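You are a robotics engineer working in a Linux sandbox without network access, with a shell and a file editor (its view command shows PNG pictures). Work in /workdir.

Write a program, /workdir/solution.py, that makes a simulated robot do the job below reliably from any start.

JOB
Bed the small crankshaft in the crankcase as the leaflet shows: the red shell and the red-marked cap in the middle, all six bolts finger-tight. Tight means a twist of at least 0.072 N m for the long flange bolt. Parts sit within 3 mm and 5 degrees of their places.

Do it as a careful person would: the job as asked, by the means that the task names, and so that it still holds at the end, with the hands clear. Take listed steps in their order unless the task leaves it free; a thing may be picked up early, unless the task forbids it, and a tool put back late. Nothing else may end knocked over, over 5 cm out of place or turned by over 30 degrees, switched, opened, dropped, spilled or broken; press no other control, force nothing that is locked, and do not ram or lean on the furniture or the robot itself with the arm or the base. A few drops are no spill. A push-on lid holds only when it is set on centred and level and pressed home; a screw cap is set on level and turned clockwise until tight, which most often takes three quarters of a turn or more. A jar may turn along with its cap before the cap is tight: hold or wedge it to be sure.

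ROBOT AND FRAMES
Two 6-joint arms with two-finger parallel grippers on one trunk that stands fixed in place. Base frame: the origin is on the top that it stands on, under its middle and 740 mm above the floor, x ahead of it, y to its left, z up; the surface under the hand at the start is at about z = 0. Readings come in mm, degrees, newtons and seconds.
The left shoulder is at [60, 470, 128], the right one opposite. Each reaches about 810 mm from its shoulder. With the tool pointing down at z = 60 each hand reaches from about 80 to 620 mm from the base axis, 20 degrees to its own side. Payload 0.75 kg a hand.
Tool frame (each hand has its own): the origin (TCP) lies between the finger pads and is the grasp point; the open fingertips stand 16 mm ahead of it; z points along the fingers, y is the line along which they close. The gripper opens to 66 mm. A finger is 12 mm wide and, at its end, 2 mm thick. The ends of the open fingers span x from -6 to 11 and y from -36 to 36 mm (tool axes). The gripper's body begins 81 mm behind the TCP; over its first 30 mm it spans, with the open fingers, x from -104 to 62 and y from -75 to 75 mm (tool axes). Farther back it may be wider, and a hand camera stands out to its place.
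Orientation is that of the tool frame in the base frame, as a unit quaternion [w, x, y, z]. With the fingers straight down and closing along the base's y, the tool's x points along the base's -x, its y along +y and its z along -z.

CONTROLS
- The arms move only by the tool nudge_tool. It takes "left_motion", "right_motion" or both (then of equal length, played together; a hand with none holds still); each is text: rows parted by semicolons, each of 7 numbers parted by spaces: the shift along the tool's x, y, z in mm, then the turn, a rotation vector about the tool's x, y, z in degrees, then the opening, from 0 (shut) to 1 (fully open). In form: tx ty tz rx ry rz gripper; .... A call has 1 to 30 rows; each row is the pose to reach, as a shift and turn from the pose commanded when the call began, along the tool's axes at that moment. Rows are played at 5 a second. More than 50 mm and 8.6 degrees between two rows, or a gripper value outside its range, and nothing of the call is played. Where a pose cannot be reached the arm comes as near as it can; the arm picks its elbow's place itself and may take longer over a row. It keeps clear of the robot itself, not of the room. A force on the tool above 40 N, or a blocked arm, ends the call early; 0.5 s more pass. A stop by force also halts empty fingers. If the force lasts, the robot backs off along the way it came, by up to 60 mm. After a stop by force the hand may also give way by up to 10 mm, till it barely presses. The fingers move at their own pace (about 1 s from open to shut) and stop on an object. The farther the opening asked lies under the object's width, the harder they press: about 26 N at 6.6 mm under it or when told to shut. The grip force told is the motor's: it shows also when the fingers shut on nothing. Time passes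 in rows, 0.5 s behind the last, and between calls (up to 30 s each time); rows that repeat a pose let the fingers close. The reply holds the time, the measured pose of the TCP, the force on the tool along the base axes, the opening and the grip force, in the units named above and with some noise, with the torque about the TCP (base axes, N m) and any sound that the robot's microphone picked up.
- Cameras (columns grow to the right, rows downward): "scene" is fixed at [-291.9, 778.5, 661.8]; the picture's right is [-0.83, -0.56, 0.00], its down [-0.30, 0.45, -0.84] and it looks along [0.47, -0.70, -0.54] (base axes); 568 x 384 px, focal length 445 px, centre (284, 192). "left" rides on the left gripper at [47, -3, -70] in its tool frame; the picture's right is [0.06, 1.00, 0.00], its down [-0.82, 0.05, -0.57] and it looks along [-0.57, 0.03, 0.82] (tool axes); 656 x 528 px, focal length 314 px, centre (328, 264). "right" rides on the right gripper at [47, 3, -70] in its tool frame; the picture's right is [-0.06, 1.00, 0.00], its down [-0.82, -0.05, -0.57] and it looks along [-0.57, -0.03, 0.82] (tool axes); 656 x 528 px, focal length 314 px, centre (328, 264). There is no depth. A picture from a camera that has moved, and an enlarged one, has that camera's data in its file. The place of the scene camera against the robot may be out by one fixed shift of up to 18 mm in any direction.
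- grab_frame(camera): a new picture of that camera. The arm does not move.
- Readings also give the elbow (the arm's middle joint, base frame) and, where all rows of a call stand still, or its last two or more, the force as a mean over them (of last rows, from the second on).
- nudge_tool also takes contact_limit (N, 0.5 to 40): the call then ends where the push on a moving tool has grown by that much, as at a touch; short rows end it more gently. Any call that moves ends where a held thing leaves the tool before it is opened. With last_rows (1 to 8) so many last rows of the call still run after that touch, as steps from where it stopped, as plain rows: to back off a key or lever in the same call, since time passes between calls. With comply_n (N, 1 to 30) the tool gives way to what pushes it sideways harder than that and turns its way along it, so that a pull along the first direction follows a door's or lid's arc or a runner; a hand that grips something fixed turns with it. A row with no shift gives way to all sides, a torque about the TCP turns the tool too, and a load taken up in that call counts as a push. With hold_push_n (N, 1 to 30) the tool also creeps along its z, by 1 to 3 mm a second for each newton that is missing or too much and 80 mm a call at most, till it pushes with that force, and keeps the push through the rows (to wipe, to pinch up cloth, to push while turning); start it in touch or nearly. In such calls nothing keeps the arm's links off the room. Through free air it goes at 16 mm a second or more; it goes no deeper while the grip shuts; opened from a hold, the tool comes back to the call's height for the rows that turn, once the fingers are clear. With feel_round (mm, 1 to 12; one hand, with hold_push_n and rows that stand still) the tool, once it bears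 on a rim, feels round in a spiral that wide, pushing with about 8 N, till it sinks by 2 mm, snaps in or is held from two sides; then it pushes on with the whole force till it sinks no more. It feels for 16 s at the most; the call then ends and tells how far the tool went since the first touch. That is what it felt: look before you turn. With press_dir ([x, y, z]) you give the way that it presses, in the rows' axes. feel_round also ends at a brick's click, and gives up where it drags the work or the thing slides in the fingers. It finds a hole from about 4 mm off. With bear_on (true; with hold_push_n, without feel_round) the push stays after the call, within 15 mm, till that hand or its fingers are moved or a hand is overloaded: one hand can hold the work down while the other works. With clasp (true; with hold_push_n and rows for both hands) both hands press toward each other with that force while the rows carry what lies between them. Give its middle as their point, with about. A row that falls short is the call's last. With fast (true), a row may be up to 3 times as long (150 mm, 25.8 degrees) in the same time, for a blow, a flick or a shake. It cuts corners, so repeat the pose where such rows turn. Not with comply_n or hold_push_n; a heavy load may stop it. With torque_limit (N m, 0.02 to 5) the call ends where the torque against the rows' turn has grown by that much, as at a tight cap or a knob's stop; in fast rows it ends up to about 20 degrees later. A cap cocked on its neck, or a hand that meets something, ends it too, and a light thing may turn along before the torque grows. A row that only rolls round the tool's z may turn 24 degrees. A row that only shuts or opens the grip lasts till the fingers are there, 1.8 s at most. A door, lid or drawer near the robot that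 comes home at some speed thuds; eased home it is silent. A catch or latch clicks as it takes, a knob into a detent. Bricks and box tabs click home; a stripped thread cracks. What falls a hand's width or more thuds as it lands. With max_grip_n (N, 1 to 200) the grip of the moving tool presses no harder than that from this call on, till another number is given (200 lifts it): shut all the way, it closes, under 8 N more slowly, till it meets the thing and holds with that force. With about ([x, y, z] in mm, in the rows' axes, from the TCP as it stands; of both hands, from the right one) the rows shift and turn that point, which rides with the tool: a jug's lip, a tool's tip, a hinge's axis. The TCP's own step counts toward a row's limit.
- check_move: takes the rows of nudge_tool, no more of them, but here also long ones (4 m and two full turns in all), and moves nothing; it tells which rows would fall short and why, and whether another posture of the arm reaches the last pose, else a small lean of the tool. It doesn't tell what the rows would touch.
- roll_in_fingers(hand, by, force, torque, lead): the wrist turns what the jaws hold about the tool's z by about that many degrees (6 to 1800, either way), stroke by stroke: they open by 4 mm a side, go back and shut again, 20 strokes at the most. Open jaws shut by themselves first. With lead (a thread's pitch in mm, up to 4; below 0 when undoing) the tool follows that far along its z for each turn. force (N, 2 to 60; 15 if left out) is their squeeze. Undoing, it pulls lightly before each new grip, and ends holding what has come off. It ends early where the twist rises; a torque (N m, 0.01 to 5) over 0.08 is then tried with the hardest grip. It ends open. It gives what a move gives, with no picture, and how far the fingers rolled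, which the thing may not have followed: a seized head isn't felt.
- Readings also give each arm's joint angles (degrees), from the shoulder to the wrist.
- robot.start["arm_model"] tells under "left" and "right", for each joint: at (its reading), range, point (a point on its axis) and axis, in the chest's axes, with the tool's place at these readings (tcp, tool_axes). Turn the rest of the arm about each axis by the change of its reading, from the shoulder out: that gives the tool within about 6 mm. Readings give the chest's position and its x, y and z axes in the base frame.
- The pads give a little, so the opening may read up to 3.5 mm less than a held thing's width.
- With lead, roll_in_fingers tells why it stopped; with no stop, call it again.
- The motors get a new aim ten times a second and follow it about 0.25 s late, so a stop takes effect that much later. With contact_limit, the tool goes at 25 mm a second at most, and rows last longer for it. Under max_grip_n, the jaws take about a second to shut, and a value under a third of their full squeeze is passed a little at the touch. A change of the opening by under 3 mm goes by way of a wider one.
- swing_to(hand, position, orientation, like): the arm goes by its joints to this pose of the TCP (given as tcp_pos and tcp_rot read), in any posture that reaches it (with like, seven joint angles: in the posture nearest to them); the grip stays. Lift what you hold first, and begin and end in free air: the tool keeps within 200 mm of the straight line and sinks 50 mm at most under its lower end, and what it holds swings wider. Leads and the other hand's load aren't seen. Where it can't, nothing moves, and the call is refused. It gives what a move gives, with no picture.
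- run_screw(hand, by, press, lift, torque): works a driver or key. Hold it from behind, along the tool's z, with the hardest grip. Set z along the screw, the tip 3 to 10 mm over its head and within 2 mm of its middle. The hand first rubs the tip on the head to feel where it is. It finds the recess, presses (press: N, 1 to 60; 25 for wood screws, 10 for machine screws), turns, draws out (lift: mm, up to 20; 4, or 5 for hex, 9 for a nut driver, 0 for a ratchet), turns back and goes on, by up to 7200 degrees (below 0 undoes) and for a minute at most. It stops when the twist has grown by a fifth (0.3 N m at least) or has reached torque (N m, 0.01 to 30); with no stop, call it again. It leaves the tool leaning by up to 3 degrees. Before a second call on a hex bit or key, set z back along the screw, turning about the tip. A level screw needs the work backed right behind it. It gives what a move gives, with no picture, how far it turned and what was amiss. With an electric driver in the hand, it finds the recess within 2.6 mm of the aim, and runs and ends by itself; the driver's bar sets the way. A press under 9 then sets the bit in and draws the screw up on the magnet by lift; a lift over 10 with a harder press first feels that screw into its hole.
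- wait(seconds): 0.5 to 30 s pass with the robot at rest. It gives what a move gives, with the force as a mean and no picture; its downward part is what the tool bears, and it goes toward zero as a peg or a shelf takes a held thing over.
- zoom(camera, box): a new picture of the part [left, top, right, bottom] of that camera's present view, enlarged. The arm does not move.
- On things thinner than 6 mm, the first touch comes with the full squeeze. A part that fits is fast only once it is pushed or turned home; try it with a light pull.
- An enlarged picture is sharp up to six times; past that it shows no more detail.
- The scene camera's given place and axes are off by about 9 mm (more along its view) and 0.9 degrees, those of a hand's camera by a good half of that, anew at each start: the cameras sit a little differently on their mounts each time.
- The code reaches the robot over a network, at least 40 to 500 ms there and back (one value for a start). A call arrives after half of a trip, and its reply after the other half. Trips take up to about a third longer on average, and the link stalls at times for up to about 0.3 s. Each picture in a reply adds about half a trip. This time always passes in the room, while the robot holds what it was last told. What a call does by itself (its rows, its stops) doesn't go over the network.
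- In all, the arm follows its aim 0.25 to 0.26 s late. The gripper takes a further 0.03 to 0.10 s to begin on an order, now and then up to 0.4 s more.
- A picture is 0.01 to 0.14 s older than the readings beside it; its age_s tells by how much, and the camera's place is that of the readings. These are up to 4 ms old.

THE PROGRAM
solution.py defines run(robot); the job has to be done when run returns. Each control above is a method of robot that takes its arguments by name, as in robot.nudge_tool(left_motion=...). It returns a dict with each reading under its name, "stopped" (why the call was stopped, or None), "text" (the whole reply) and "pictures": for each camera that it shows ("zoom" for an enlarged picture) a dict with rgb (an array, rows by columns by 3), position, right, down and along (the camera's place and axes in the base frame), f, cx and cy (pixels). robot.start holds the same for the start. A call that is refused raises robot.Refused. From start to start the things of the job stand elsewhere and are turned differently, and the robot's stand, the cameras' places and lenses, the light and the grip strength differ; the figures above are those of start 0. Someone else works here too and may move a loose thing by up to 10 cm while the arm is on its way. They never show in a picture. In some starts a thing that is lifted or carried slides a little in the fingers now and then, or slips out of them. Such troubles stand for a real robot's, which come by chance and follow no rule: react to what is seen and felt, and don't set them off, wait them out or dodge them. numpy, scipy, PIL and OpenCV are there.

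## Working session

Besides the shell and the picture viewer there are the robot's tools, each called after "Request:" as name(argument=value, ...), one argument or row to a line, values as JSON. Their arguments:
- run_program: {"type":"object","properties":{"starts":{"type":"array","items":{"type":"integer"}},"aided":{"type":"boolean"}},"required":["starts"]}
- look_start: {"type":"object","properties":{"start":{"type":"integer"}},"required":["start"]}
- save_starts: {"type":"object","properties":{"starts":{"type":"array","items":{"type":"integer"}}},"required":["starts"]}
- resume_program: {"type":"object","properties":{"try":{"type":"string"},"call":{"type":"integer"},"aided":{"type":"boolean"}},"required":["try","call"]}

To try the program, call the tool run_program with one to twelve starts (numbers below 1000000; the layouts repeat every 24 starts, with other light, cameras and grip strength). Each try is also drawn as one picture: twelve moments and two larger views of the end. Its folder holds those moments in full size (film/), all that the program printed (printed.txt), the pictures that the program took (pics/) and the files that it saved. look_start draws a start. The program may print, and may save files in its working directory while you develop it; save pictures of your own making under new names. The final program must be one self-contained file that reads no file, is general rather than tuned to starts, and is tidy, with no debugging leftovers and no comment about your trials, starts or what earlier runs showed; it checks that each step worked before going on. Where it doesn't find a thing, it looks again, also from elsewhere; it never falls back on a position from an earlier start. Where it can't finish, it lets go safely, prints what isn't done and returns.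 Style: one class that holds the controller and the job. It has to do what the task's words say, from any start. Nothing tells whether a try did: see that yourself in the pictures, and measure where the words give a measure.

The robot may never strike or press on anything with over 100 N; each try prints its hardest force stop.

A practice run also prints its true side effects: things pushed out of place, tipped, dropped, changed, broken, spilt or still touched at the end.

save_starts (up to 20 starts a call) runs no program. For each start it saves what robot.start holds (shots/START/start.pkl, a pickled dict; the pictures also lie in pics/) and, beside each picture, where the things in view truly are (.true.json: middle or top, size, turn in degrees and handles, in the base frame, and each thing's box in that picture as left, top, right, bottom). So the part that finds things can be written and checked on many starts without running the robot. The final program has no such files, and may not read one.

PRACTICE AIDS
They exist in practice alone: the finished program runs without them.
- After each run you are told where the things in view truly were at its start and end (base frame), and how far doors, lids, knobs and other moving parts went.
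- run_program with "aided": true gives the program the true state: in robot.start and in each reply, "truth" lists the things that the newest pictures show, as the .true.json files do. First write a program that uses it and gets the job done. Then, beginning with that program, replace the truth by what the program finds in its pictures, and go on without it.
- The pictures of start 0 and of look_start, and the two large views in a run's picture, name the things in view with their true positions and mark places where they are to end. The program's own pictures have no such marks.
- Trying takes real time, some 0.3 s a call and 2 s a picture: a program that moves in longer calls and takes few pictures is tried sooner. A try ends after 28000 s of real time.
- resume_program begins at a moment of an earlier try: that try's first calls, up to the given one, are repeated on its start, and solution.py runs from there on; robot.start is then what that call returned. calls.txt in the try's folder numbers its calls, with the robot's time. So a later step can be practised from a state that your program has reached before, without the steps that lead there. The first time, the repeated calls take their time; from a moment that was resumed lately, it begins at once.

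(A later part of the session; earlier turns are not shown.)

```bash
cd /workdir && cat src/p1_geometry.py src/p2_edges.py src/p3_models.py
```

```text
import itertools

import cv2
import numpy as np
from scipy import ndimage
from scipy.optimize import least_squares
from scipy.spatial import ConvexHull
from scipy.spatial.transform import Rotation

X, Y, Z = np.eye(3)


# ---------------------------------------------------------------- rigid motions (mm, degrees)

def rot(vector):
    return Rotation.from_rotvec(np.radians(vector)).as_matrix()


def rotvec(matrix):
    return np.degrees(Rotation.from_matrix(matrix[:3, :3]).as_rotvec())


def pose(position=(0, 0, 0), rotation=np.eye(3)):
    out = np.eye(4)
    out[:3, :3], out[:3, 3] = rotation, position
    return out


def shift(x=0.0, y=0.0, z=0.0):
    return pose((x, y, z))


def turn(x=0.0, y=0.0, z=0.0):
    return pose(rotation=rot((x, y, z)))


def twist(six):
    return pose(six[:3], rot(six[3:]))


def untwist(matrix):
    return np.r_[matrix[:3, 3], rotvec(matrix)]


def inv(matrix):
    return pose(-matrix[:3, :3].T @ matrix[:3, 3], matrix[:3, :3].T)


def apply(matrix, points):
    return np.asarray(points, float) @ matrix[:3, :3].T + matrix[:3, 3]


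def unit(vectors):
    vectors = np.asarray(vectors, float)
    return vectors / np.maximum(np.linalg.norm(vectors, axis=-1, keepdims=True), 1e-9)


def heading(vector):
    return float(np.degrees(np.arctan2(vector[1], vector[0])))


def wrap(angle, period=360.0):
    return (angle + period / 2) % period - period / 2


def angle_between(a, b):
    return float(np.degrees(np.arccos(np.clip(unit(a) @ unit(b), -1, 1))))


# ---------------------------------------------------------------- edge models
# An edge is an array of samples: point (3), tangent (3), outward direction (3), the normal of
# a face that must look at the camera (3; zero for none) and the cue by which it shows (1).

ANY, DARK, BRIGHT, WARM = range(4)


def samples(points, tangents, outward, facing, cue):
    count = len(points)
    return np.hstack([points] + [np.broadcast_to(np.asarray(v, float), (count, 3))
                                 for v in (tangents, outward, facing)] + [np.full((count, 1), cue)])


def line(start, end, outward=(0, 0, 0), facing=(0, 0, 0), cue=ANY, step=1.5):
    start, end = np.array(start, float), np.array(end, float)
    count = max(2, int(round(np.linalg.norm(end - start) / step)))
    along = (np.arange(count)[:, None] + 0.5) / count
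    return samples(start + along * (end - start), unit(end - start), outward, facing, cue)


def arc(centre, radius, u=X, v=Y, span=(0, 360), facing=(0, 0, 0), cue=ANY, outward=None, step=1.2):
    count = max(4, int(round(np.radians(span[1] - span[0]) * radius / step)))
    angle = np.radians(span[0] + (span[1] - span[0]) * (np.arange(count)[:, None] + 0.5) / count)
    radial = np.cos(angle) * u + np.sin(angle) * v
    return samples(centre + radius * radial, np.cos(angle) * v - np.sin(angle) * u,
                   radial if outward is None else outward, facing, cue)


def solid(corners):
    """A convex body that hides what lies behind it, as the planes of its faces."""
    return np.unique(ConvexHull(np.array(corners, float)).equations.round(4), axis=0)


def box(xs, ys, zs):
    return solid(list(itertools.product(xs, ys, zs)))


def rod(start, end, radius, sides=12):
    start, end = np.array(start, float), np.array(end, float)
    u = unit(np.cross(end - start, (0.3, 0.5, 0.7)))
    v = unit(np.cross(end - start, u))
    angle = np.arange(sides)[:, None] * 2 * np.pi / sides
    ring = radius * (np.cos(angle) * u + np.sin(angle) * v)
    return solid(np.vstack([start + ring, end + ring]))


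def shape(edges, solids=(), rounds=()):
    """rounds are cylinders (start, end, radius, cue), whose outlines depend on the view."""
    return {"edges": np.vstack(edges), "solids": list(solids), "rounds": list(rounds)}


def hidden(points, eye, solids, margin=0.35):
    """Which of the points lie behind one of the solids, seen from the eye."""
    out = np.zeros(len(points), bool)
    for planes in solids:
        at_eye = planes[:, :3] @ eye + planes[:, 3] + margin
        rate = (points - eye) @ planes[:, :3].T
        rate[np.abs(rate) < 1e-9] = 1e-9
        crossing = -at_eye / rate
        enter = np.where(rate < 0, crossing, 0).max(1)
        leave = np.where(rate > 0, crossing, 1).min(1)
        out |= np.maximum(enter, 0) < np.minimum(leave, 1)
    return out


def project(picture, points):
    """Pixels of points given in the camera's frame."""
    depth = np.maximum(points[..., 2:], 1.0)
    return points[..., :2] / depth * picture["f"] + (picture["cx"], picture["cy"])


def in_frame(picture, pixels, border=3):
    rows, columns = picture["rgb"].shape[:2]
    return ((pixels > border) & (pixels < (columns - 1 - border, rows - 1 - border))).all(-1)


def visible_edges(picture, model, place, others=()):
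    """The model's samples that show when it lies at place (camera frame) among the others."""
    eye = inv(place)[:3, 3]
    edges = [model["edges"]]
    for start, end, radius, cue in model["rounds"]:
        start, end = np.array(start, float), np.array(end, float)
        axis = unit(end - start)
        sight = eye - start - axis * ((eye - start) @ axis)
        near = radius / max(np.linalg.norm(sight), 1e-6)
        if near < 0.9:
            for side in (-1, 1):
                out = near * unit(sight) + side * np.sqrt(1 - near ** 2) * np.cross(axis, unit(sight))
                edges.append(line(start + radius * out, end + radius * out, out, cue=cue, step=1.0))
    edges = np.vstack(edges)
    seen = apply(place, edges[:, :3])
    keep = (seen[:, 2] > 20) & in_frame(picture, project(picture, seen))
    sight = unit(eye - edges[:, :3])
    keep &= (np.abs(edges[:, 9:12]).sum(1) == 0) | ((edges[:, 9:12] * sight).sum(1) > 0.1)
    keep &= np.abs((edges[:, 3:6] * sight).sum(1)) < 0.97
    edges = edges[keep]
    edges = edges[~hidden(edges[:, :3], eye, model["solids"])]
    for other, where in others:
        edges = edges[~hidden(apply(inv(where) @ place, edges[:, :3]), inv(where)[:3, 3],
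                              other["solids"], margin=other.get("margin", 0.35))]
    return edges


def edge_geometry(picture, edges, place):
    """Pixel, outward normal in the picture and camera-frame point of each sample."""
    seen = apply(place, edges[:, :3])
    pixels = project(picture, seen)
    tangent = unit(project(picture, apply(place, edges[:, :3] + 0.2 * edges[:, 3:6])) - pixels)
    normal = tangent[:, ::-1] * (1, -1)
    outward = project(picture, apply(place, edges[:, :3] + 0.2 * edges[:, 6:9])) - pixels
    return pixels, normal * np.where((normal * outward).sum(1) < 0, -1, 1)[:, None], seen


def edge_strength(picture, pixels, normals, cues, reach):
    """How strongly an edge of each sample's cue shows at -reach..reach pixels along its normal."""
    if "tone" not in picture:
        picture["tone"] = np.sqrt(cv2.GaussianBlur(picture["rgb"].astype(np.float32), (0, 0), 0.7) + 4)
    steps = np.arange(-reach - 1, reach + 2)
    profile = 0
    for aside in (-1.5, 0, 1.5):
        grid = (pixels[:, None] + steps[:, None] * normals[:, None]
                + aside * (normals[:, ::-1] * (1, -1))[:, None]).astype(np.float32)
        profile = profile + cv2.remap(picture["tone"], grid, None, cv2.INTER_LINEAR,
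                                      borderMode=cv2.BORDER_REPLICATE) / 3
    slope = profile[:, 2:] - profile[:, :-2]
    light = slope.mean(2)
    by_cue = np.stack([np.sqrt((slope ** 2).mean(2)), light, -light, slope[..., 2] - slope[..., 0]])
    return np.maximum(by_cue[cues.astype(int), np.arange(len(cues))], 0)


def match_edges(picture, edges, place, reach):
    """For each sample the offset (pixels) of the likeliest edge nearby and its weight."""
    pixels, normals, seen = edge_geometry(picture, edges, place)
    strength = edge_strength(picture, pixels, normals, edges[:, 12], int(np.ceil(reach)) + 1)
    before, middle, after = strength[:, :-2], strength[:, 1:-1], strength[:, 2:]
    offsets = np.arange(middle.shape[1]) - middle.shape[1] // 2
    offsets = offsets + np.clip(0.5 * (before - after) / np.minimum(before - 2 * middle + after, -1e-6), -0.5, 0.5)
    worth = np.where((middle >= before) & (middle > after) & (middle > 0.22), middle / (middle + 1.0), 0)
    best = (worth * np.exp(-0.7 * (offsets / reach) ** 2)).argmax(1)
    rows = np.arange(len(edges))
    return offsets[rows, best], worth[rows, best], normals, seen


def edge_jacobian(picture, edges, place, normals, seen):
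    """Pixels moved along each normal for a twist of the model in its own frame."""
    along = np.c_[normals, -(normals * seen[:, :2]).sum(1) / seen[:, 2]] * picture["f"] / seen[:, 2:]
    along = along @ place[:3, :3]
    return np.hstack([along, np.radians(np.cross(edges[:, :3], along))])


def fit_model(pictures, model, guess, spread, reach=2.5, others=(), prior=None):
    """Draws a model onto its edges in pictures that share one camera frame.

    spread is how far (mm, degrees, in the model's frame) the pose may lie from the prior,
    reach how far (mm) edges are looked for at first. Gives the pose, the share of the samples
    that found their edge, their number and the pose's information matrix."""
    place = guess.copy()
    prior = guess if prior is None else prior
    stiff = np.diag(1 / np.array(spread, float) ** 2)
    share, count, information = 0.0, 0, stiff
    for stage in np.geomspace(reach, min(reach, 0.5), 4):
        shown = [(p, visible_edges(p, model, place, others)) for p in pictures]
        shown = [(p, edges) for p, edges in shown if len(edges)]
        count = sum(len(edges) for _, edges in shown)
        if count < 12:
            return place, 0.0, count, stiff
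        for _ in range(3):
            rows = []
            for picture, edges in shown:
                scale = picture["f"] / np.median(apply(place, edges[:, :3])[:, 2])
                pixels = max(stage * scale, 2.0)
                offset, worth, normals, seen = match_edges(picture, edges, place, pixels)
                rows.append(np.c_[edge_jacobian(picture, edges, place, normals, seen), offset, worth,
                                  np.full((len(edges), 3), (pixels, np.hypot(0.25 * scale, 0.7), 0.3 * scale + 0.4))])
            rows = np.vstack(rows)
            jacobian, (offset, worth, pixels, noise, tolerance) = rows[:, :6], rows[:, 6:].T
            step = np.zeros(6)
            for _ in range(4):
                miss = offset - jacobian @ step
                weight = worth / (1 + (miss / (0.4 * pixels)) ** 2) ** 2 / noise ** 2
                information = jacobian.T @ (jacobian * weight[:, None]) + stiff
                step = np.linalg.solve(information, jacobian.T @ (weight * offset)
                                       - stiff @ untwist(inv(prior) @ place))
            place = place @ twist(step)
            share = float(np.mean((worth > 0) & (np.abs(offset - jacobian @ step) < tolerance)))
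    return place, share, count, information


# ---------------------------------------------------------------- the parts
# All frames have y along the crankshaft and z up. The crankcase's origin is the middle of the
# middle bearing, on the parting plane; the flywheel end is -y and the label lies at -x.

SADDLES = (-66.0, 0.0, 66.0)
BOLT_X = 26.5
CASE_HOLES = np.array([(x, y, 0) for y in SADDLES for x in (-BOLT_X, BOLT_X)]
                      + [(x, y, 0) for y in (-66, -33, 0, 33, 66) for x in (-54.5, 54.5)], float)


def crankcase_shape():
    edges = [arc(hole, 4.0 if index < 6 else 2.5, cue=DARK) for index, hole in enumerate(CASE_HOLES)]
    solids = []
    for y in SADDLES:
        half = 9 if y else 11
        edges += [arc((0, y + side * half, 0), 17, X, -Z, (5, 175), step=2.5) for side in (-1, 1)]
        for s in (-1, 1):
            solids += [box((s * 36.3, s * 50.2), (y - half, y + half), (-1, 5)),
                       box((s * 17, s * 44), (y - half, y + half), (-30, 0))]
            edges += [line((s * 18, y + side * half, 0), (s * 35, y + side * half, 0), step=2) for side in (-1, 1)]
    for s in (-1, 1):
        solids.append(box((s * 44, s * 59), (-75, 75), (-6, 0)))
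        edges.append(line((s * 59, -70, 0), (s * 59, 70, 0), step=3))
        edges += [line((s * 44, side * 13, 0), (s * 44, side * 55, 0), step=2.5) for side in (-1, 1)]
    return shape(edges, solids)


def outline(half_x, half_y, height, corner=5):
    """The top rim of a holder's plate."""
    return [edge for s in (-1, 1) for edge in (
        line((s * half_x, corner - half_y, height), (s * half_x, half_y - corner, height), s * X, cue=BRIGHT, step=2.5),
        line((corner - half_x, s * half_y, height), (half_x - corner, s * half_y, height), s * Y, cue=BRIGHT, step=2.5))]


def shell_shape(half):
    """The origin is on the axis; the open side is up."""
    edges = []
    for s in (-1, 1):
        edges += [arc((0, s * half, 0), 15.2, X, -Z, (3, 177), -s * Y, WARM, s * Y),
                  arc((0, s * half, 0), 15.35, X, -Z, (3, 177), s * Y, WARM),
                  line((s * 15.2, 1 - half, 0), (s * 15.2, half - 1, 0), s * X, cue=WARM, step=1),
                  line((s * 17, 1 - half, 0), (s * 17, half - 1, 0))]
    solids = [solid([(r * np.cos(b), y, -r * np.sin(b)) for r in (15.6, 17) for y in (-half, half)
                     for b in np.radians(np.clip((a - 4, a + 26), 0, 180))]) for a in np.arange(0, 180, 22.5)]
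    return shape(edges, solids)


def shell_holder_shape():
    solids = [box((-21, 21), (y - 5.5, y + 5.5), (7, 13)) for y in (-52, 0, 52)]
    solids += [box((s * 16, s * 21), (y - 5.5, y + 5.5), (7, 24.5)) for y in (-52, 0, 52) for s in (-1, 1)]
    return shape(outline(26, 72, 7), solids)


def crankshaft_shape():
    """The origin is the middle of the middle journal; the flange is at -y, the keyway on top."""
    edges, solids, rounds = [], [], []
    corner, tangent = 57.7, 72.4
    for s in (-1, 1):
        pin = -s * X
        flank = np.cos(np.radians(tangent)) * pin + np.sin(np.radians(tangent)) * Z
        profile = [31 * (np.sin(a) * Z - np.cos(a) * pin) for a in np.radians(np.linspace(-corner, corner, 9))]
        profile += [15 * pin + 15.5 * (np.sin(a) * Z + np.cos(a) * pin)
                    for a in np.radians(np.linspace(-tangent, tangent, 9))]
        for inner, outer in ((11.5, 20.5), (46.5, 55.4)):
            solids.append(solid([point + s * y * Y for point in profile for y in (inner + 0.5, outer - 0.5)]))
            edges.append(line(profile[8] + s * (inner + 1) * Y, profile[8] + s * (outer - 1) * Y))
            for y, chamfer in ((inner, 1), (inner + 1, 0), (outer - 1, 0), (outer, 1)):
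                edges += [arc(s * y * Y, 31 - chamfer, -pin, Z, (2 - corner, corner - 2), step=2),
                          arc(s * y * Y + 15 * pin, 15.5 - chamfer, pin, Z, (-tangent, tangent), step=2),
                          line(s * y * Y + profile[8] - chamfer * flank,
                               s * y * Y + 15 * pin + (15.5 - chamfer) * flank, step=2)]
        rounds += [(15 * pin + s * 20.5 * Y, 15 * pin + s * 46.5 * Y, 12, ANY), (s * 55.4 * Y, s * 78 * Y, 15, ANY)]
    rounds += [(-11.5 * Y, 11.5 * Y, 15, ANY), (-78 * Y, -85 * Y, 22.5, ANY), (78 * Y, 104 * Y, 11, ANY)]
    for start, end, radius, _ in rounds:
        solids.append(rod(start, end, radius, 16))
        edges += [arc(start, radius, X, Z, step=2), arc(end, radius, X, Z, step=2)]
    return shape(edges, solids, rounds)


def cap_shape(half, marked):
    """The origin is on the bearing's axis, in the face that the cap stands on."""
    arch = half - 0.8
    edges = []
    solids = [solid([(s * x, t * arch, z) for s in (-1, 1) for t in (-1, 1)
                     for x, z in ((18.8, 14), (18.8, 24.7), (6, 28.5))])]
    for s in (-1, 1):
        solids += [box((s * 16, s * 36), (-half, half), (0, 14)), box((s * 18.8, s * 36), (-half, half), (0, 27.6))]
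        for inset, z in ((0.55, 28), (0, 27.45)):
            edges += [line((s * x, 2 - half, z), (s * x, half - 2, z)) for x in (36 - inset, 18.7 + inset)]
            edges += [line((s * 20.5, t * (half - inset), z), (s * 34, t * (half - inset), z)) for t in (-1, 1)]
        edges += [arc((s * BOLT_X, 0, 28), 5, step=0.9), arc((s * BOLT_X, 0, 27.5), 4.5, cue=DARK, step=0.9),
                  line((s * 36, 2 - half, 0), (s * 36, half - 2, 0), facing=s * X),
                  line((-6, s * arch, 28.5), (6, s * arch, 28.5)),
                  arc((0, s * half, 0), 15.15, X, Z, (10, 170), s * Y, step=2)]
        for t in (-1, 1):
            edges += [line((s * 20, t * half, 0), (s * 34, t * half, 0), facing=t * Y),
                      line((s * 17.8, t * arch, 25), (s * 6, t * arch, 28.5)),
                      line((s * 35.5, t * (half - 0.3), 2), (s * 35.5, t * (half - 0.3), 26), facing=s * X, step=2.5)]
        if marked:
            edges += [line((s * 7, -4.5, 28.6), (s * 7, 4.5, 28.6), s * X, cue=WARM),
                      line((-4, s * 7.5, 28.6), (4, s * 7.5, 28.6), s * Y, cue=WARM)]
    return shape(edges, solids)


def bolt_shape():
    """The origin is under the flange; two flats of the head face along y."""
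    angle = np.radians(np.arange(7) * 60)
    corners = np.c_[np.cos(angle), np.sin(angle), 0 * angle] / np.cos(np.pi / 6)
    edges = [line(flat * a + z * Z, flat * b + z * Z, unit(a + b), facing * unit(a + b), step=1)
             for a, b in zip(corners, corners[1:]) for flat, z, facing in ((6.5, 1.4, 1), (6.5, 9.2, 0), (5.87, 10.45, 0))]
    edges += [arc(0.5 * Z, 8.3, cue=DARK, step=1), arc(1.4 * Z, 7.55, step=1), arc(-39.5 * Z, 3.4, cue=DARK, step=0.7)]
    solids = [solid([flat * corner + z * Z for corner in corners[:6] for flat, z in ((6.5, 1.4), (6.5, 9.2), (5.87, 10.45))]),
              rod(0 * Z, 0.9 * Z, 8.5, 20), rod(-39 * Z, 0 * Z, 3.6)]
    return shape(edges, solids, [(-38.5 * Z, -14 * Z, 4.0, DARK)])


def finger_shape(gap):
    """Both fingers in the tool frame: the outline that the hand's camera sees."""
    edges, solids = [], []
    for s, y, thick in ((-1, gap / 2 - 0.07, 1.76), (1, gap / 2 - 0.07, 1.53)):
        def corner(near, outer, back):
            return (7.8 + 0.2 * back if near else -2.1 - 0.36 * back,
                    s * (y + thick + 0.445 * back if outer else y + 0.1 * back), 16 - back)
        edges += [line(corner(1, 0, 0), corner(0, 0, 0), -s * Y, cue=DARK, step=0.7),
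                  line(corner(1, 0, 0), corner(1, 1, 0), Z, cue=DARK, step=0.4),
                  line(corner(1, 1, 1), corner(1, 1, 30), s * Y, cue=DARK, step=1),
                  line(corner(0, 0, 1), corner(0, 0, 35), -s * Y, cue=DARK, step=1)]
        solids += [solid([corner(near, outer, back) for near in (0, 1) for outer in (0, 1) for back in (0, 85)]),
                   box((0, 22), (s * (y + 8), s * (y + 60)), (-65, -32))]
    return {**shape(edges), "hiders": {"solids": solids, "margin": -0.8}}


CASE = crankcase_shape()
SHAPES = {"red shell": shell_shape(10.8), "copper shell": shell_shape(8.8), "crankshaft": crankshaft_shape(),
          "wide cap": cap_shape(10.5, True), "narrow cap": cap_shape(8.5, False), "bolt": bolt_shape(),
          "shell holder": shell_holder_shape(),
          "crankshaft holder": shape(outline(36, 85, 7)),
          "bolt holder": shape(outline(42, 66, 30), [box((-42, 42), (-66, 66), (0, 30))])}
```

```bash
cd /workdir && cat src/p4_search.py src/p5_arm.py src/p6_control.py src/p7_handling.py
```

```text
# ---------------------------------------------------------------- finding things in a picture

def plan_view(picture, camera, height, centre, half, scale):
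    """The picture laid onto a level plane: colours, what it covers, and x and y of its pixels."""
    steps = np.arange(-half, half, 1 / scale)
    xs, ys = np.meshgrid(centre[0] + steps, centre[1] + steps)
    seen = apply(inv(camera), np.dstack([xs, ys, np.full_like(xs, height)]))
    pixels = project(picture, seen)
    smooth = cv2.GaussianBlur(picture["rgb"].astype(np.float32), (0, 0), 0.6)
    colours = cv2.remap(smooth, pixels.astype(np.float32), None, cv2.INTER_LINEAR, borderMode=cv2.BORDER_REPLICATE)
    return colours, in_frame(picture, pixels, 1) & (seen[..., 2] > 20), xs, ys


def dark_spots(picture, camera, height, centre, half, radius, least=0.22):
    """Round dark spots of about this radius on a level plane: rows of x, y, z and contrast."""
    scale = 6 / radius
    colours, covered, xs, ys = plan_view(picture, camera, height, centre, half, scale)
    light = colours.max(2)
    inner, near = cv2.GaussianBlur(light, (0, 0), 2.2), cv2.GaussianBlur(light, (0, 0), 1.0)
    ring = np.sort([np.roll(near, (round(8.6 * np.sin(a)), round(8.6 * np.cos(a))), (0, 1))
                    for a in np.arange(12) * np.pi / 6], axis=0)
    contrast = np.where(covered, (ring[1] + ring[5] - 2 * inner) / (ring[1] + ring[5] + 16), 0)
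    contrast = cv2.GaussianBlur(np.where(ring[1] > 1.15 * inner, contrast, 0).astype(np.float32), (0, 0), 1.2)
    peaks = (contrast == ndimage.maximum_filter(contrast, 11)) & (contrast > least)
    spots = np.c_[xs[peaks], ys[peaks], np.full(peaks.sum(), height), contrast[peaks]]
    return spots[np.argsort(-spots[:, 3])]


def fit_points(picture, points, pixels, place, spread, tolerances):
    """Draws model points onto the nearest of the pixels; gives the pose and how many matched."""
    prior, stiff, close = place.copy(), np.diag(1 / np.array(spread, float) ** 2), []
    for tolerance in tolerances:
        seen = apply(place, points)
        gaps = (pixels[None] - project(picture, seen)[:, None]) * seen[:, 2, None, None] / picture["f"]
        nearest = np.linalg.norm(gaps, axis=2).argmin(1)
        gaps = gaps[np.arange(len(points)), nearest]
        close = np.linalg.norm(gaps, axis=1) < tolerance
        if close.sum() < 2:
            break
        jacobian = np.vstack([edge_jacobian(picture, points[close], place, np.tile(axis, (close.sum(), 1)), seen[close])
                              * seen[close, 2:] / picture["f"] for axis in np.eye(2)])
        place = place @ twist(np.linalg.solve(jacobian.T @ jacobian + stiff, jacobian.T @ gaps[close].T.ravel()
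                                              - stiff @ untwist(inv(prior) @ place)))
    return place, int(np.sum(close))


def find_crankcase(picture, camera, others):
    """The crankcase's pose in the camera's frame, from its holes; either end may come first."""
    large = dark_spots(picture, camera, 70, (150, 0), 190, 4.0)[:16]
    small = dark_spots(picture, camera, 70, (150, 0), 190, 2.5, 0.15)[:40]
    pixels = project(picture, apply(inv(camera), np.vstack([large, small])[:, :3]))
    trials = []
    for a, b in itertools.combinations(large[:, :3], 2):
        size = np.linalg.norm(a - b) / (2 * BOLT_X)
        if 0.75 < size < 1.3:
            for y in SADDLES:
                place = inv(camera) @ pose((a + b) / 2, rot(Z * heading(b - a)))
                place[:3, 3] /= size
                trials.append(fit_points(picture, CASE_HOLES, pixels, place @ shift(y=-y),
                                         (20, 20, 20, 4, 4, 5), (7, 7, 5, 4, 3, 2, 1.5)))
    fits = [fit_model([picture], CASE, place, (5, 5, 8, 3, 3, 3), 2.0, others)
            for place, count in sorted(trials, key=lambda trial: -trial[1])[:4] if count >= 6]
    fits = [fit for fit in fits if fit[1] > 0.6 and fit[2] > 200]
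    return max(fits, key=lambda fit: fit[1] * fit[2]) if fits else None


def direction_maps(picture, shrink):
    """For eight directions, how strongly an edge across that direction shows near each pixel."""
    maps = picture.setdefault("maps", {})
    if shrink not in maps:
        small = cv2.resize(picture["rgb"].astype(np.float32), None, fx=1 / shrink, fy=1 / shrink,
                           interpolation=cv2.INTER_AREA)
        tone = np.sqrt(cv2.GaussianBlur(small, (0, 0), 0.6) + 4)
        across, down = (cv2.Sobel(tone, -1, *order) / 4 for order in ((1, 0), (0, 1)))
        whole = np.sqrt((across ** 2 + down ** 2).mean(2)) + 1e-6
        layers = []
        for angle in np.arange(8) * np.pi / 8:
            along = np.sqrt(((across * np.cos(angle) + down * np.sin(angle)) ** 2).mean(2))
            layer = ((along / whole) ** 8 * whole ** 2 / (whole ** 2 + 0.5)).astype(np.float32)
            layers.append(cv2.GaussianBlur(cv2.dilate(layer, np.ones((2, 2))), (0, 0), 0.9))
        maps[shrink] = np.array(layers) - 0.8 * np.mean(layers, axis=0)
    return maps[shrink]


def sweep(picture, model, places, offsets, others=(), step=2.0, count=3):
    """The poses whose edges lie best on the picture's, among the places moved by each of the offsets.

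    All is in the camera's frame; step is the offsets' spacing."""
    scale = picture["f"] / max(places[0][2, 3], 50)
    shrink = max(1, int(round(scale * step / 2.6)))
    maps, found = direction_maps(picture, shrink), []
    for place in places:
        edges = visible_edges(picture, model, place, others)
        if len(edges) < 12:
            continue
        _, normals, seen = edge_geometry(picture, edges[::len(edges) // 160 + 1], place)
        layers = np.round(np.arctan2(normals[:, 1], normals[:, 0]) * 8 / np.pi).astype(int) % 8
        pixels = ((project(picture, seen + offsets[:, None]) + 0.5) / shrink + 0.5).astype(int)
        pixels = np.clip(pixels, 0, np.array(maps.shape[:0:-1]) - 1)
        scores = maps[layers, pixels[..., 1], pixels[..., 0]].mean(1)
        found.append((scores.max(), pose(offsets[scores.argmax()]) @ place))
    return sorted(found, key=lambda entry: -entry[0])[:count]


def grid(first, second, half, step):
    """Offsets in the plane of two directions."""
    steps = np.arange(-half, half + step / 2, step)
    return np.array([a * first + b * second for a in steps for b in steps])


# ---------------------------------------------------------------- the arms
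# Joint angles: waist, shoulder, elbow, forearm roll, wrist bend, wrist roll.

HANDS = ("left", "right")
SIDE = {"left": 1, "right": -1}
SHOULDER = {hand: np.array((60.0, 470.0 * SIDE[hand], 128.0)) for hand in HANDS}
JOINT_SIGNS = {"left": np.array((-1, 1, 1, -1, 1, -1)), "right": np.ones(6)}
LINKS = (((0, 0, 0), Z), ((0, 0, 0), Y), ((59.5, 0, 300), Y), ((0, 0, 300), Z), ((0, 0, 0), Y), ((0, 0, 0), Z))
UPPER_ARM, FOREARM, WRIST_TO_TOOL = np.hypot(59.5, 300), 300.0, 200.0
LONGEST_REACH = 592.0
FULL_GAP = 66.0
FINGERTIP = np.array((2.8, 0.0, 16.0))


def joint_frames(hand, joints):
    frames = [pose(SHOULDER[hand])]
    for (link, axis), angle in zip(LINKS, joints):
        frames.append(frames[-1] @ pose(link, rot(axis * angle)))
    return frames[1:]


def tool_pose(hand, joints):
    return joint_frames(hand, joints)[-1] @ shift(z=WRIST_TO_TOOL)


def tool_jacobian(hand, joints):
    """Shift and turn of the tool, along the base axes, for a degree of each joint."""
    frames = joint_frames(hand, joints)
    tool = apply(frames[-1], WRIST_TO_TOOL * Z)
    axes = [frame[:3, :3] @ axis for frame, (_, axis) in zip(frames, LINKS)]
    return np.array([np.r_[np.radians(np.cross(axis, tool - frame[:3, 3])), axis]
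                     for frame, axis in zip(frames, axes)]).T


def to_wrist(hand, tool):
    return apply(tool, -WRIST_TO_TOOL * Z) - SHOULDER[hand]


def joints_for(hand, tool):
    wrist = to_wrist(hand, tool)
    bend = np.arccos(np.clip((wrist @ wrist - UPPER_ARM ** 2 - FOREARM ** 2) / (2 * UPPER_ARM * FOREARM), -1, 1))
    crook = np.arccos(300 / UPPER_ARM)
    shoulder = (np.arctan2(np.hypot(*wrist[:2]), wrist[2]) - crook
                - np.arctan2(FOREARM * np.sin(bend), UPPER_ARM + FOREARM * np.cos(bend)))
    arm = np.r_[heading(wrist), np.degrees((shoulder, bend + crook))]
    rest = (rot(Z * arm[0]) @ rot(Y * (arm[1] + arm[2]))).T @ tool[:3, :3]
    return np.r_[arm, Rotation.from_matrix(rest).as_euler("ZYZ", degrees=True)]


def within_reach(hand, tool):
    joints = joints_for(hand, tool)
    return (260 < np.linalg.norm(to_wrist(hand, tool)) < LONGEST_REACH
            and abs(joints[3]) < 100 and 15 < joints[4] < 120 and abs(joints[5]) < 166)


def sag_and_friction(hand, joints, load=0.0):
    """How far gravity pulls each joint past its aim, and how far friction lets it trail; load in N."""
    out = np.hypot(*(joint_frames(hand, joints)[-1][:2, 3] - SHOULDER[hand][:2]))
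    loaded = -0.0146 * load * tool_jacobian(hand, joints)[2] * (0, 1, 1, 0, 0, 0)
    return (np.array((0, 0.0032 * out - 0.42, 0.5, 0, 0, 0)) + loaded,
            np.array((0.28, 0.22 + 0.0007 * out, 0.38, 0.14, 0.1, 0.21)) + np.abs(loaded) * (0, 0.37, 0.09, 0, 0, 0))


def pointing_down(position, yaw=0.0, pitch=0.0):
    """At yaw 0 the camera is on the robot's side of the fingers; a pitch turns it further down."""
    return pose(position, rot(Z * yaw) @ rot(Y * (180 + pitch)))


def pose_error(wanted, actual):
    return np.r_[wanted[:3, 3] - actual[:3, 3], rotvec(wanted[:3, :3] @ actual[:3, :3].T)]


def camera_reading(picture):
    axes = np.stack([picture["right"], picture["down"], picture["along"]], axis=1)
    return pose(picture["position"], Rotation.from_matrix(axes).as_matrix())


class Assembler:
    """Drives both arms through the job. Poses are true ones, in the base frame, unless called read."""

    def __init__(self, robot):
        self.robot = robot
        self.reading = robot.start
        self.aim = {hand: self.read_pose(hand) for hand in HANDS}
        self.opening = {hand: 1.0 for hand in HANDS}
        self.load = {hand: 0.0 for hand in HANDS}
        self.extra_push = {hand: np.zeros((2, 6)) for hand in HANDS}
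        self.offsets = {hand: np.zeros(6) for hand in HANDS}
        self.read_mount = {hand: inv(self.read_pose(hand)) @ camera_reading(robot.start["pictures"][hand])
                           for hand in HANDS}
        self.finger_mount, self.mount = dict(self.read_mount), dict(self.read_mount)
        self.plain_view = {hand: robot.start["pictures"][hand] for hand in HANDS}
        self.case = None
        self.case_views = []

    # ------------------------------------------------------------ readings

    def call(self, control, **arguments):
        reply = getattr(self.robot, control)(**arguments)
        if "left_tcp_pos" in reply:
            self.reading = reply
        return reply

    def read_pose(self, hand):
        w, x, y, z = self.reading[hand + "_tcp_rot"]
        return pose(self.reading[hand + "_tcp_pos"], Rotation.from_quat((x, y, z, w)).as_matrix())

    def read_joints(self, hand):
        """The joint readings, sharpened by the reading of the tool's pose."""
        joints = np.delete(self.reading[hand + "_joint angles"], 2) * JOINT_SIGNS[hand]
        weights = np.array((0.4, 0.4, 0.4, 0.6, 0.6, 0.6))
        jacobian = tool_jacobian(hand, joints) * weights[:, None]
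        error = pose_error(self.read_pose(hand), tool_pose(hand, joints)) * weights
        return joints + np.linalg.solve(jacobian.T @ jacobian + np.eye(6), jacobian.T @ error)

    def tool(self, hand):
        return tool_pose(hand, self.read_joints(hand) + self.offsets[hand])

    def gap(self, hand):
        return self.reading[hand + "_finger_gap"]

    # ------------------------------------------------------------ motion

    def play(self, hand, aims, **options):
        """Plays read poses as rows; tells whether all of them ran."""
        rows, last = [], self.aim[hand]
        for aim in aims:
            step = untwist(inv(last) @ aim)
            longest_turn = 8 if np.abs(step[:5]).max() > 1e-6 else 23
            count = int(max(np.linalg.norm(step[:3]) / 46, np.linalg.norm(step[3:]) / longest_turn)) + 1
            rows += [last @ twist(step * (index + 1) / count) for index in range(count)]
            last = aim
        while rows:
            steps = [untwist(inv(self.aim[hand]) @ row) for row in rows[:30]]
            count = next((index for index, step in enumerate(steps) if np.linalg.norm(step[3:]) > 156), len(steps))
            text = "; ".join(" ".join(f"{value:.3f}" for value in (*step, self.opening[hand])) for step in steps[:count])
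            reply = self.call("nudge_tool", **{hand + "_motion": text}, **options)
            if reply["stopped"] or "out of reach" in reply["text"]:
                joints = self.read_joints(hand)
                self.aim[hand] = tool_pose(hand, joints - sag_and_friction(hand, joints, self.load[hand])[0])
                return False
            self.aim[hand], rows = rows[count - 1], rows[count:]
        return True

    def aim_for(self, hand, joints, push=np.zeros(6)):
        """The read pose that holds the joints here, or pushes them (-1..1) just through their friction."""
        sag, friction = sag_and_friction(hand, joints, self.load[hand])
        backward, forward = self.extra_push[hand]
        return tool_pose(hand, joints - sag + (forward - backward) / 2 + push * (friction + (forward + backward) / 2))

    def move(self, hand, target, pace=22.0, **options):
        """Takes the tool along a straight line, at about pace mm a row."""
        start, here = self.tool(hand), self.read_joints(hand)
        there = joints_for(hand, target) - self.offsets[hand]
        count = int(max(np.linalg.norm(target[:3, 3] - start[:3, 3]) / pace, np.abs(there - here)[3:].max() / 6)) + 1
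        path = [here]
        for share in np.arange(1, count + 1) / count:
            share -= 0.7 * np.sin(2 * np.pi * share) / (2 * np.pi)
            between = tool_pose(hand, here + share * (there - here) + self.offsets[hand])
            between[:3, 3] = start[:3, 3] + share * (target[:3, 3] - start[:3, 3])
            path.append(joints_for(hand, between) - self.offsets[hand])
        pushes = np.tanh(np.diff(path, axis=0) * count / 0.08)
        aims = [self.aim_for(hand, joints, push) for joints, push in zip(path[1:], pushes)]
        return self.play(hand, [self.aim_for(hand, here, pushes[0])] + aims + [aims[-1], self.aim_for(hand, there)],
                         **options)

    def settle(self, hand, target, across=0.35, height=0.8, angle=0.5, tries=30):
        """Works the joints through their friction in short pulses until the tool rests at the target."""
        there = joints_for(hand, target) - self.offsets[hand]
        tolerance = np.r_[np.broadcast_to(across, 2), height, np.broadcast_to(angle, 3)]
        lever = np.abs(tool_jacobian(hand, there) / tolerance[:, None]).max(0)
        friction = sag_and_friction(hand, there, self.load[hand])[1]
        for _ in range(tries):
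            if (np.abs(pose_error(target, self.tool(hand))) < tolerance).all():
                return True
            here = self.read_joints(hand)
            push = np.where(np.abs(there - here) * lever > 0.4, np.sign(there - here), 0)
            goal = np.where(push, there, here)
            pulse = self.aim_for(hand, goal, push)
            if not self.play(hand, [pulse, pulse, self.aim_for(hand, goal)]):
                return False
            reached = self.read_joints(hand)
            short = np.clip(0.5 * (goal - reached) * push, -0.4 * friction, 0.4 * friction)
            short += 0.12 * friction * ((reached - here) * push < 0.03)
            self.extra_push[hand] = np.clip(self.extra_push[hand] + short * np.stack([push < 0, push > 0]),
                                            -2 * friction, 2.5 * friction)
        return False

    def bear(self, hand, load):
        """Takes up a weight (N) where the tool stands; a negative one presses straight down."""
        here = self.read_joints(hand)
        aims = []
        for self.load[hand] in np.linspace(self.load[hand], load, 4)[1:]:
            aims.append(self.aim_for(hand, here))
        return self.play(hand, aims)

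    def restore_aim(self, hand):
        """Gives the arm a known aim again, after a call that left it unknown. For free air only."""
        joints = self.read_joints(hand)
        aim = tool_pose(hand, joints - sag_and_friction(hand, joints, self.load[hand])[0])
        x, y, z, w = Rotation.from_matrix(aim[:3, :3]).as_quat()
        self.call("swing_to", hand=hand, position=aim[:3, 3].tolist(), orientation=[w, x, y, z],
                  like=list(self.reading[hand + "_joint angles"]))
        self.aim[hand], self.extra_push[hand] = aim, np.zeros((2, 6))

    def set_fingers(self, hand, gap, **options):
        self.opening[hand] = float(np.clip(gap / FULL_GAP, 0, 1))
        self.play(hand, [self.aim[hand]] * 3, **options)

    # ------------------------------------------------------------ pictures

    def look(self, hand, points=None):
        """A picture from the resting hand, enlarged to hold the points; "camera" is its true pose."""
        self.call("wait", seconds=0.6)
        if points is None:
            picture = self.call("grab_frame", camera=hand)["pictures"][hand]
        else:
            plain = self.plain_view[hand]
            size = np.array(plain["rgb"].shape[1::-1], float)
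            pixels = np.clip(project(plain, apply(inv(self.tool(hand) @ self.mount[hand]), points)), 0, size)
            half = size / 2 * np.clip((np.ptp(pixels, axis=0) / size).max(), 0.25, 1)
            centre = np.clip((pixels.min(0) + pixels.max(0)) / 2, half, size - half)
            frame = [int(edge) for edge in (*(centre - half), *(centre + half))]
            picture = self.call("zoom", camera=hand, box=frame)["pictures"]["zoom"]
        picture = dict(picture, hand=hand, gap=self.gap(hand))
        picture["joints"] = joints_for(hand, camera_reading(picture) @ inv(self.read_mount[hand]))
        self.orient(picture)
        return picture

    def orient(self, picture):
        hand = picture["hand"]
        picture["tool"] = tool_pose(hand, picture["joints"] + self.offsets[hand])
        picture["camera"] = picture["tool"] @ self.mount[hand]
        picture["fingers"] = (finger_shape(picture["gap"])["hiders"], inv(self.mount[hand]))

    # ------------------------------------------------------------ calibration

    def find_fingers(self, hand):
        """Measures where the camera sits on the hand, from the fingers that it sees."""
        self.set_fingers(hand, 30)
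        picture = self.look(hand, apply(self.tool(hand), [(22, y, z) for y in (-38, 38) for z in (-25, 55)]))
        fingers, nominal = finger_shape(picture["gap"]), inv(self.read_mount[hand])
        fits = [fit_model([picture], fingers, nominal @ shift(x, y), (5, 5, 5, 0.3, 0.3, 0.3), 4.0, prior=nominal)
                for x in (-6, 0, 6) for y in (-6, 0, 6)]
        place, share = max(fits, key=lambda fit: fit[1])[:2]
        self.set_fingers(hand, FULL_GAP)
        if share > 0.7:
            self.finger_mount[hand] = self.mount[hand] = inv(place)
        return share > 0.7

    def learn_offsets(self):
        """Solves for the crankcase's pose and the errors of joints and mounts that explain all views of it."""
        def unpack(unknown):
            errors = dict(zip(HANDS, unknown[4:].reshape(2, 12)))
            return (pose(unknown[:3], rot(Z * unknown[3])), {hand: errors[hand][:6] for hand in HANDS},
                    {hand: pose(FINGERTIP) @ twist(errors[hand][6:]) @ pose(-FINGERTIP) @ self.finger_mount[hand]
                     for hand in HANDS})

        def misfit(unknown):
            case, offsets, mount = unpack(unknown)
            errors = [untwist(inv(tool_pose(hand, joints + offsets[hand]) @ mount[hand] @ seen) @ case)
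                      / (0.6, 0.6, 0.7, 0.2, 0.25, 0.15) for hand, joints, seen in self.case_views]
            spread = (0.7, 0.7, 0.7, 4, 4, 4, 0.5, 0.1, 0.7, 0.5, 0.5, 0.2)
            return np.r_[np.ravel(errors), (unknown[4:].reshape(2, 12) / spread).ravel()]

        start = np.r_[self.case[:3, 3], heading(self.case[:3, 0]),
                      np.ravel([np.r_[self.offsets[hand], np.zeros(6)] for hand in HANDS])]
        self.case, self.offsets, self.mount = unpack(least_squares(misfit, start, loss="soft_l1", f_scale=2.0).x)

    def view_crankcase(self, hand, target):
        """Looks at the crankcase from this pose and learns from it; tells whether it was seen."""
        self.move(hand, target)
        known = any(view[0] == hand for view in self.case_views)
        corners = [(x, y, 0) for x in (-75, 75) for y in (-95, 95)]
        picture = self.look(hand, apply(self.case, corners) if known else None)
        fit = None
        if known:
            fit = fit_model([picture], CASE, inv(picture["camera"]) @ self.case, (5, 5, 5, 2, 2, 2), 5.0,
                            [picture["fingers"]])
        if fit is None or fit[1] < 0.7 or fit[2] < 200:
            fit = find_crankcase(picture, picture["camera"], [picture["fingers"]])
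        if fit is None:
            return False
        seen = fit[0]
        if (picture["camera"] @ seen)[:3, 0] @ (X if self.case is None else self.case[:3, 0]) < 0:
            seen = seen @ turn(z=180)
        if self.case is None:
            self.case = picture["camera"] @ seen
        self.case_views.append((hand, picture["joints"], seen))
        self.learn_offsets()
        return True

    def home(self, hand):
        return pointing_down((150, 290 * SIDE[hand], 240))

    def calibrate(self, hand):
        side = SIDE[hand]
        any(self.find_fingers(hand) for _ in range(3))
        for x, y, yaw in ((90, 150, -30), (100, 100, 0), (150, 200, -70)):
            if self.view_crankcase(hand, pointing_down((x, y * side, 235), yaw * side)):
                break
        for x, y, z, yaw in ((-25, 70, 110, -30), (0, 90, 100, -80), (-35, 20, 100, 0), (-30, -20, 70, 35),
                             (0, 10, 65, 0), (35, 70, 90, -120)):
            target = pointing_down(self.case[:3, 3] + (x, y * side, z), yaw * side)
            while np.linalg.norm(to_wrist(hand, target)) > LONGEST_REACH - 15:
                target[1, 3] += 5 * side
            self.view_crankcase(hand, target)
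        self.move(hand, self.home(hand))

    # ------------------------------------------------------------ measuring parts

    def occluders(self, picture, skip=None):
        """The fingers and all parts, as they hide things in this picture."""
        seen = inv(picture["camera"])
        return [picture["fingers"]] + [(SHAPES[part["kind"]], seen @ part["place"]) for part in self.parts
                                       if part is not skip and np.linalg.norm((seen @ part["place"])[:3, 3]) < 330]

    def fit(self, picture, model, guess, spread, reach, others):
        """Fits a model near a guess in the base frame; gives its pose and the share of edges found."""
        place, share, count, _ = fit_model([picture], model, inv(picture["camera"]) @ guess, spread, reach, others)
        return picture["camera"] @ place, share if count > 25 else 0.0

    def fit_standing(self, picture, part, half=10.0, yaws=(-9, -6, -3, 0, 3, 6, 9)):
        """Searches round the place of a part that stands on something level."""
        model, others, seen = SHAPES[part["kind"]], self.occluders(picture, part), inv(picture["camera"])
        places = [seen @ pose(part["place"][:3, 3], rot(Z * yaw) @ part["place"][:3, :3]) for yaw in yaws]
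        found = sweep(picture, model, places, grid(seen[:3, 0], seen[:3, 1], half, 1.5), others, 1.5)
        fits = [self.fit(picture, model, picture["camera"] @ place, (3, 3, 2, 0.7, 0.7, 3), 2.0, others)
                for _, place in found]
        return max(fits, key=lambda fit: fit[1], default=(part["place"], 0.0))

    def fit_held(self, picture, part):
        """The pose in the tool's frame of the part in the fingers, where it may have slid or swung."""
        model, seen = SHAPES[part["kind"]], inv(self.mount[picture["hand"]])
        others = [picture["fingers"]]
        places = [seen @ pose(FINGERTIP) @ turn(y=angle) @ pose(-FINGERTIP) @ part["held"]
                  for angle in (0, -3, 3, -6, 6, -10, 10)]
        found = sweep(picture, model, places, grid(seen[:3, 0], seen[:3, 2], 5, 1.0), others, 1.0)
        fits = [fit_model([picture], model, place, (2, 0.4, 2, 0.7, 3, 0.7), 1.5, others)
                for place in [seen @ part["held"]] + [place for _, place in found]]
        place, share = max(fits, key=lambda fit: fit[1])[:2]
        return inv(seen) @ place, share
```

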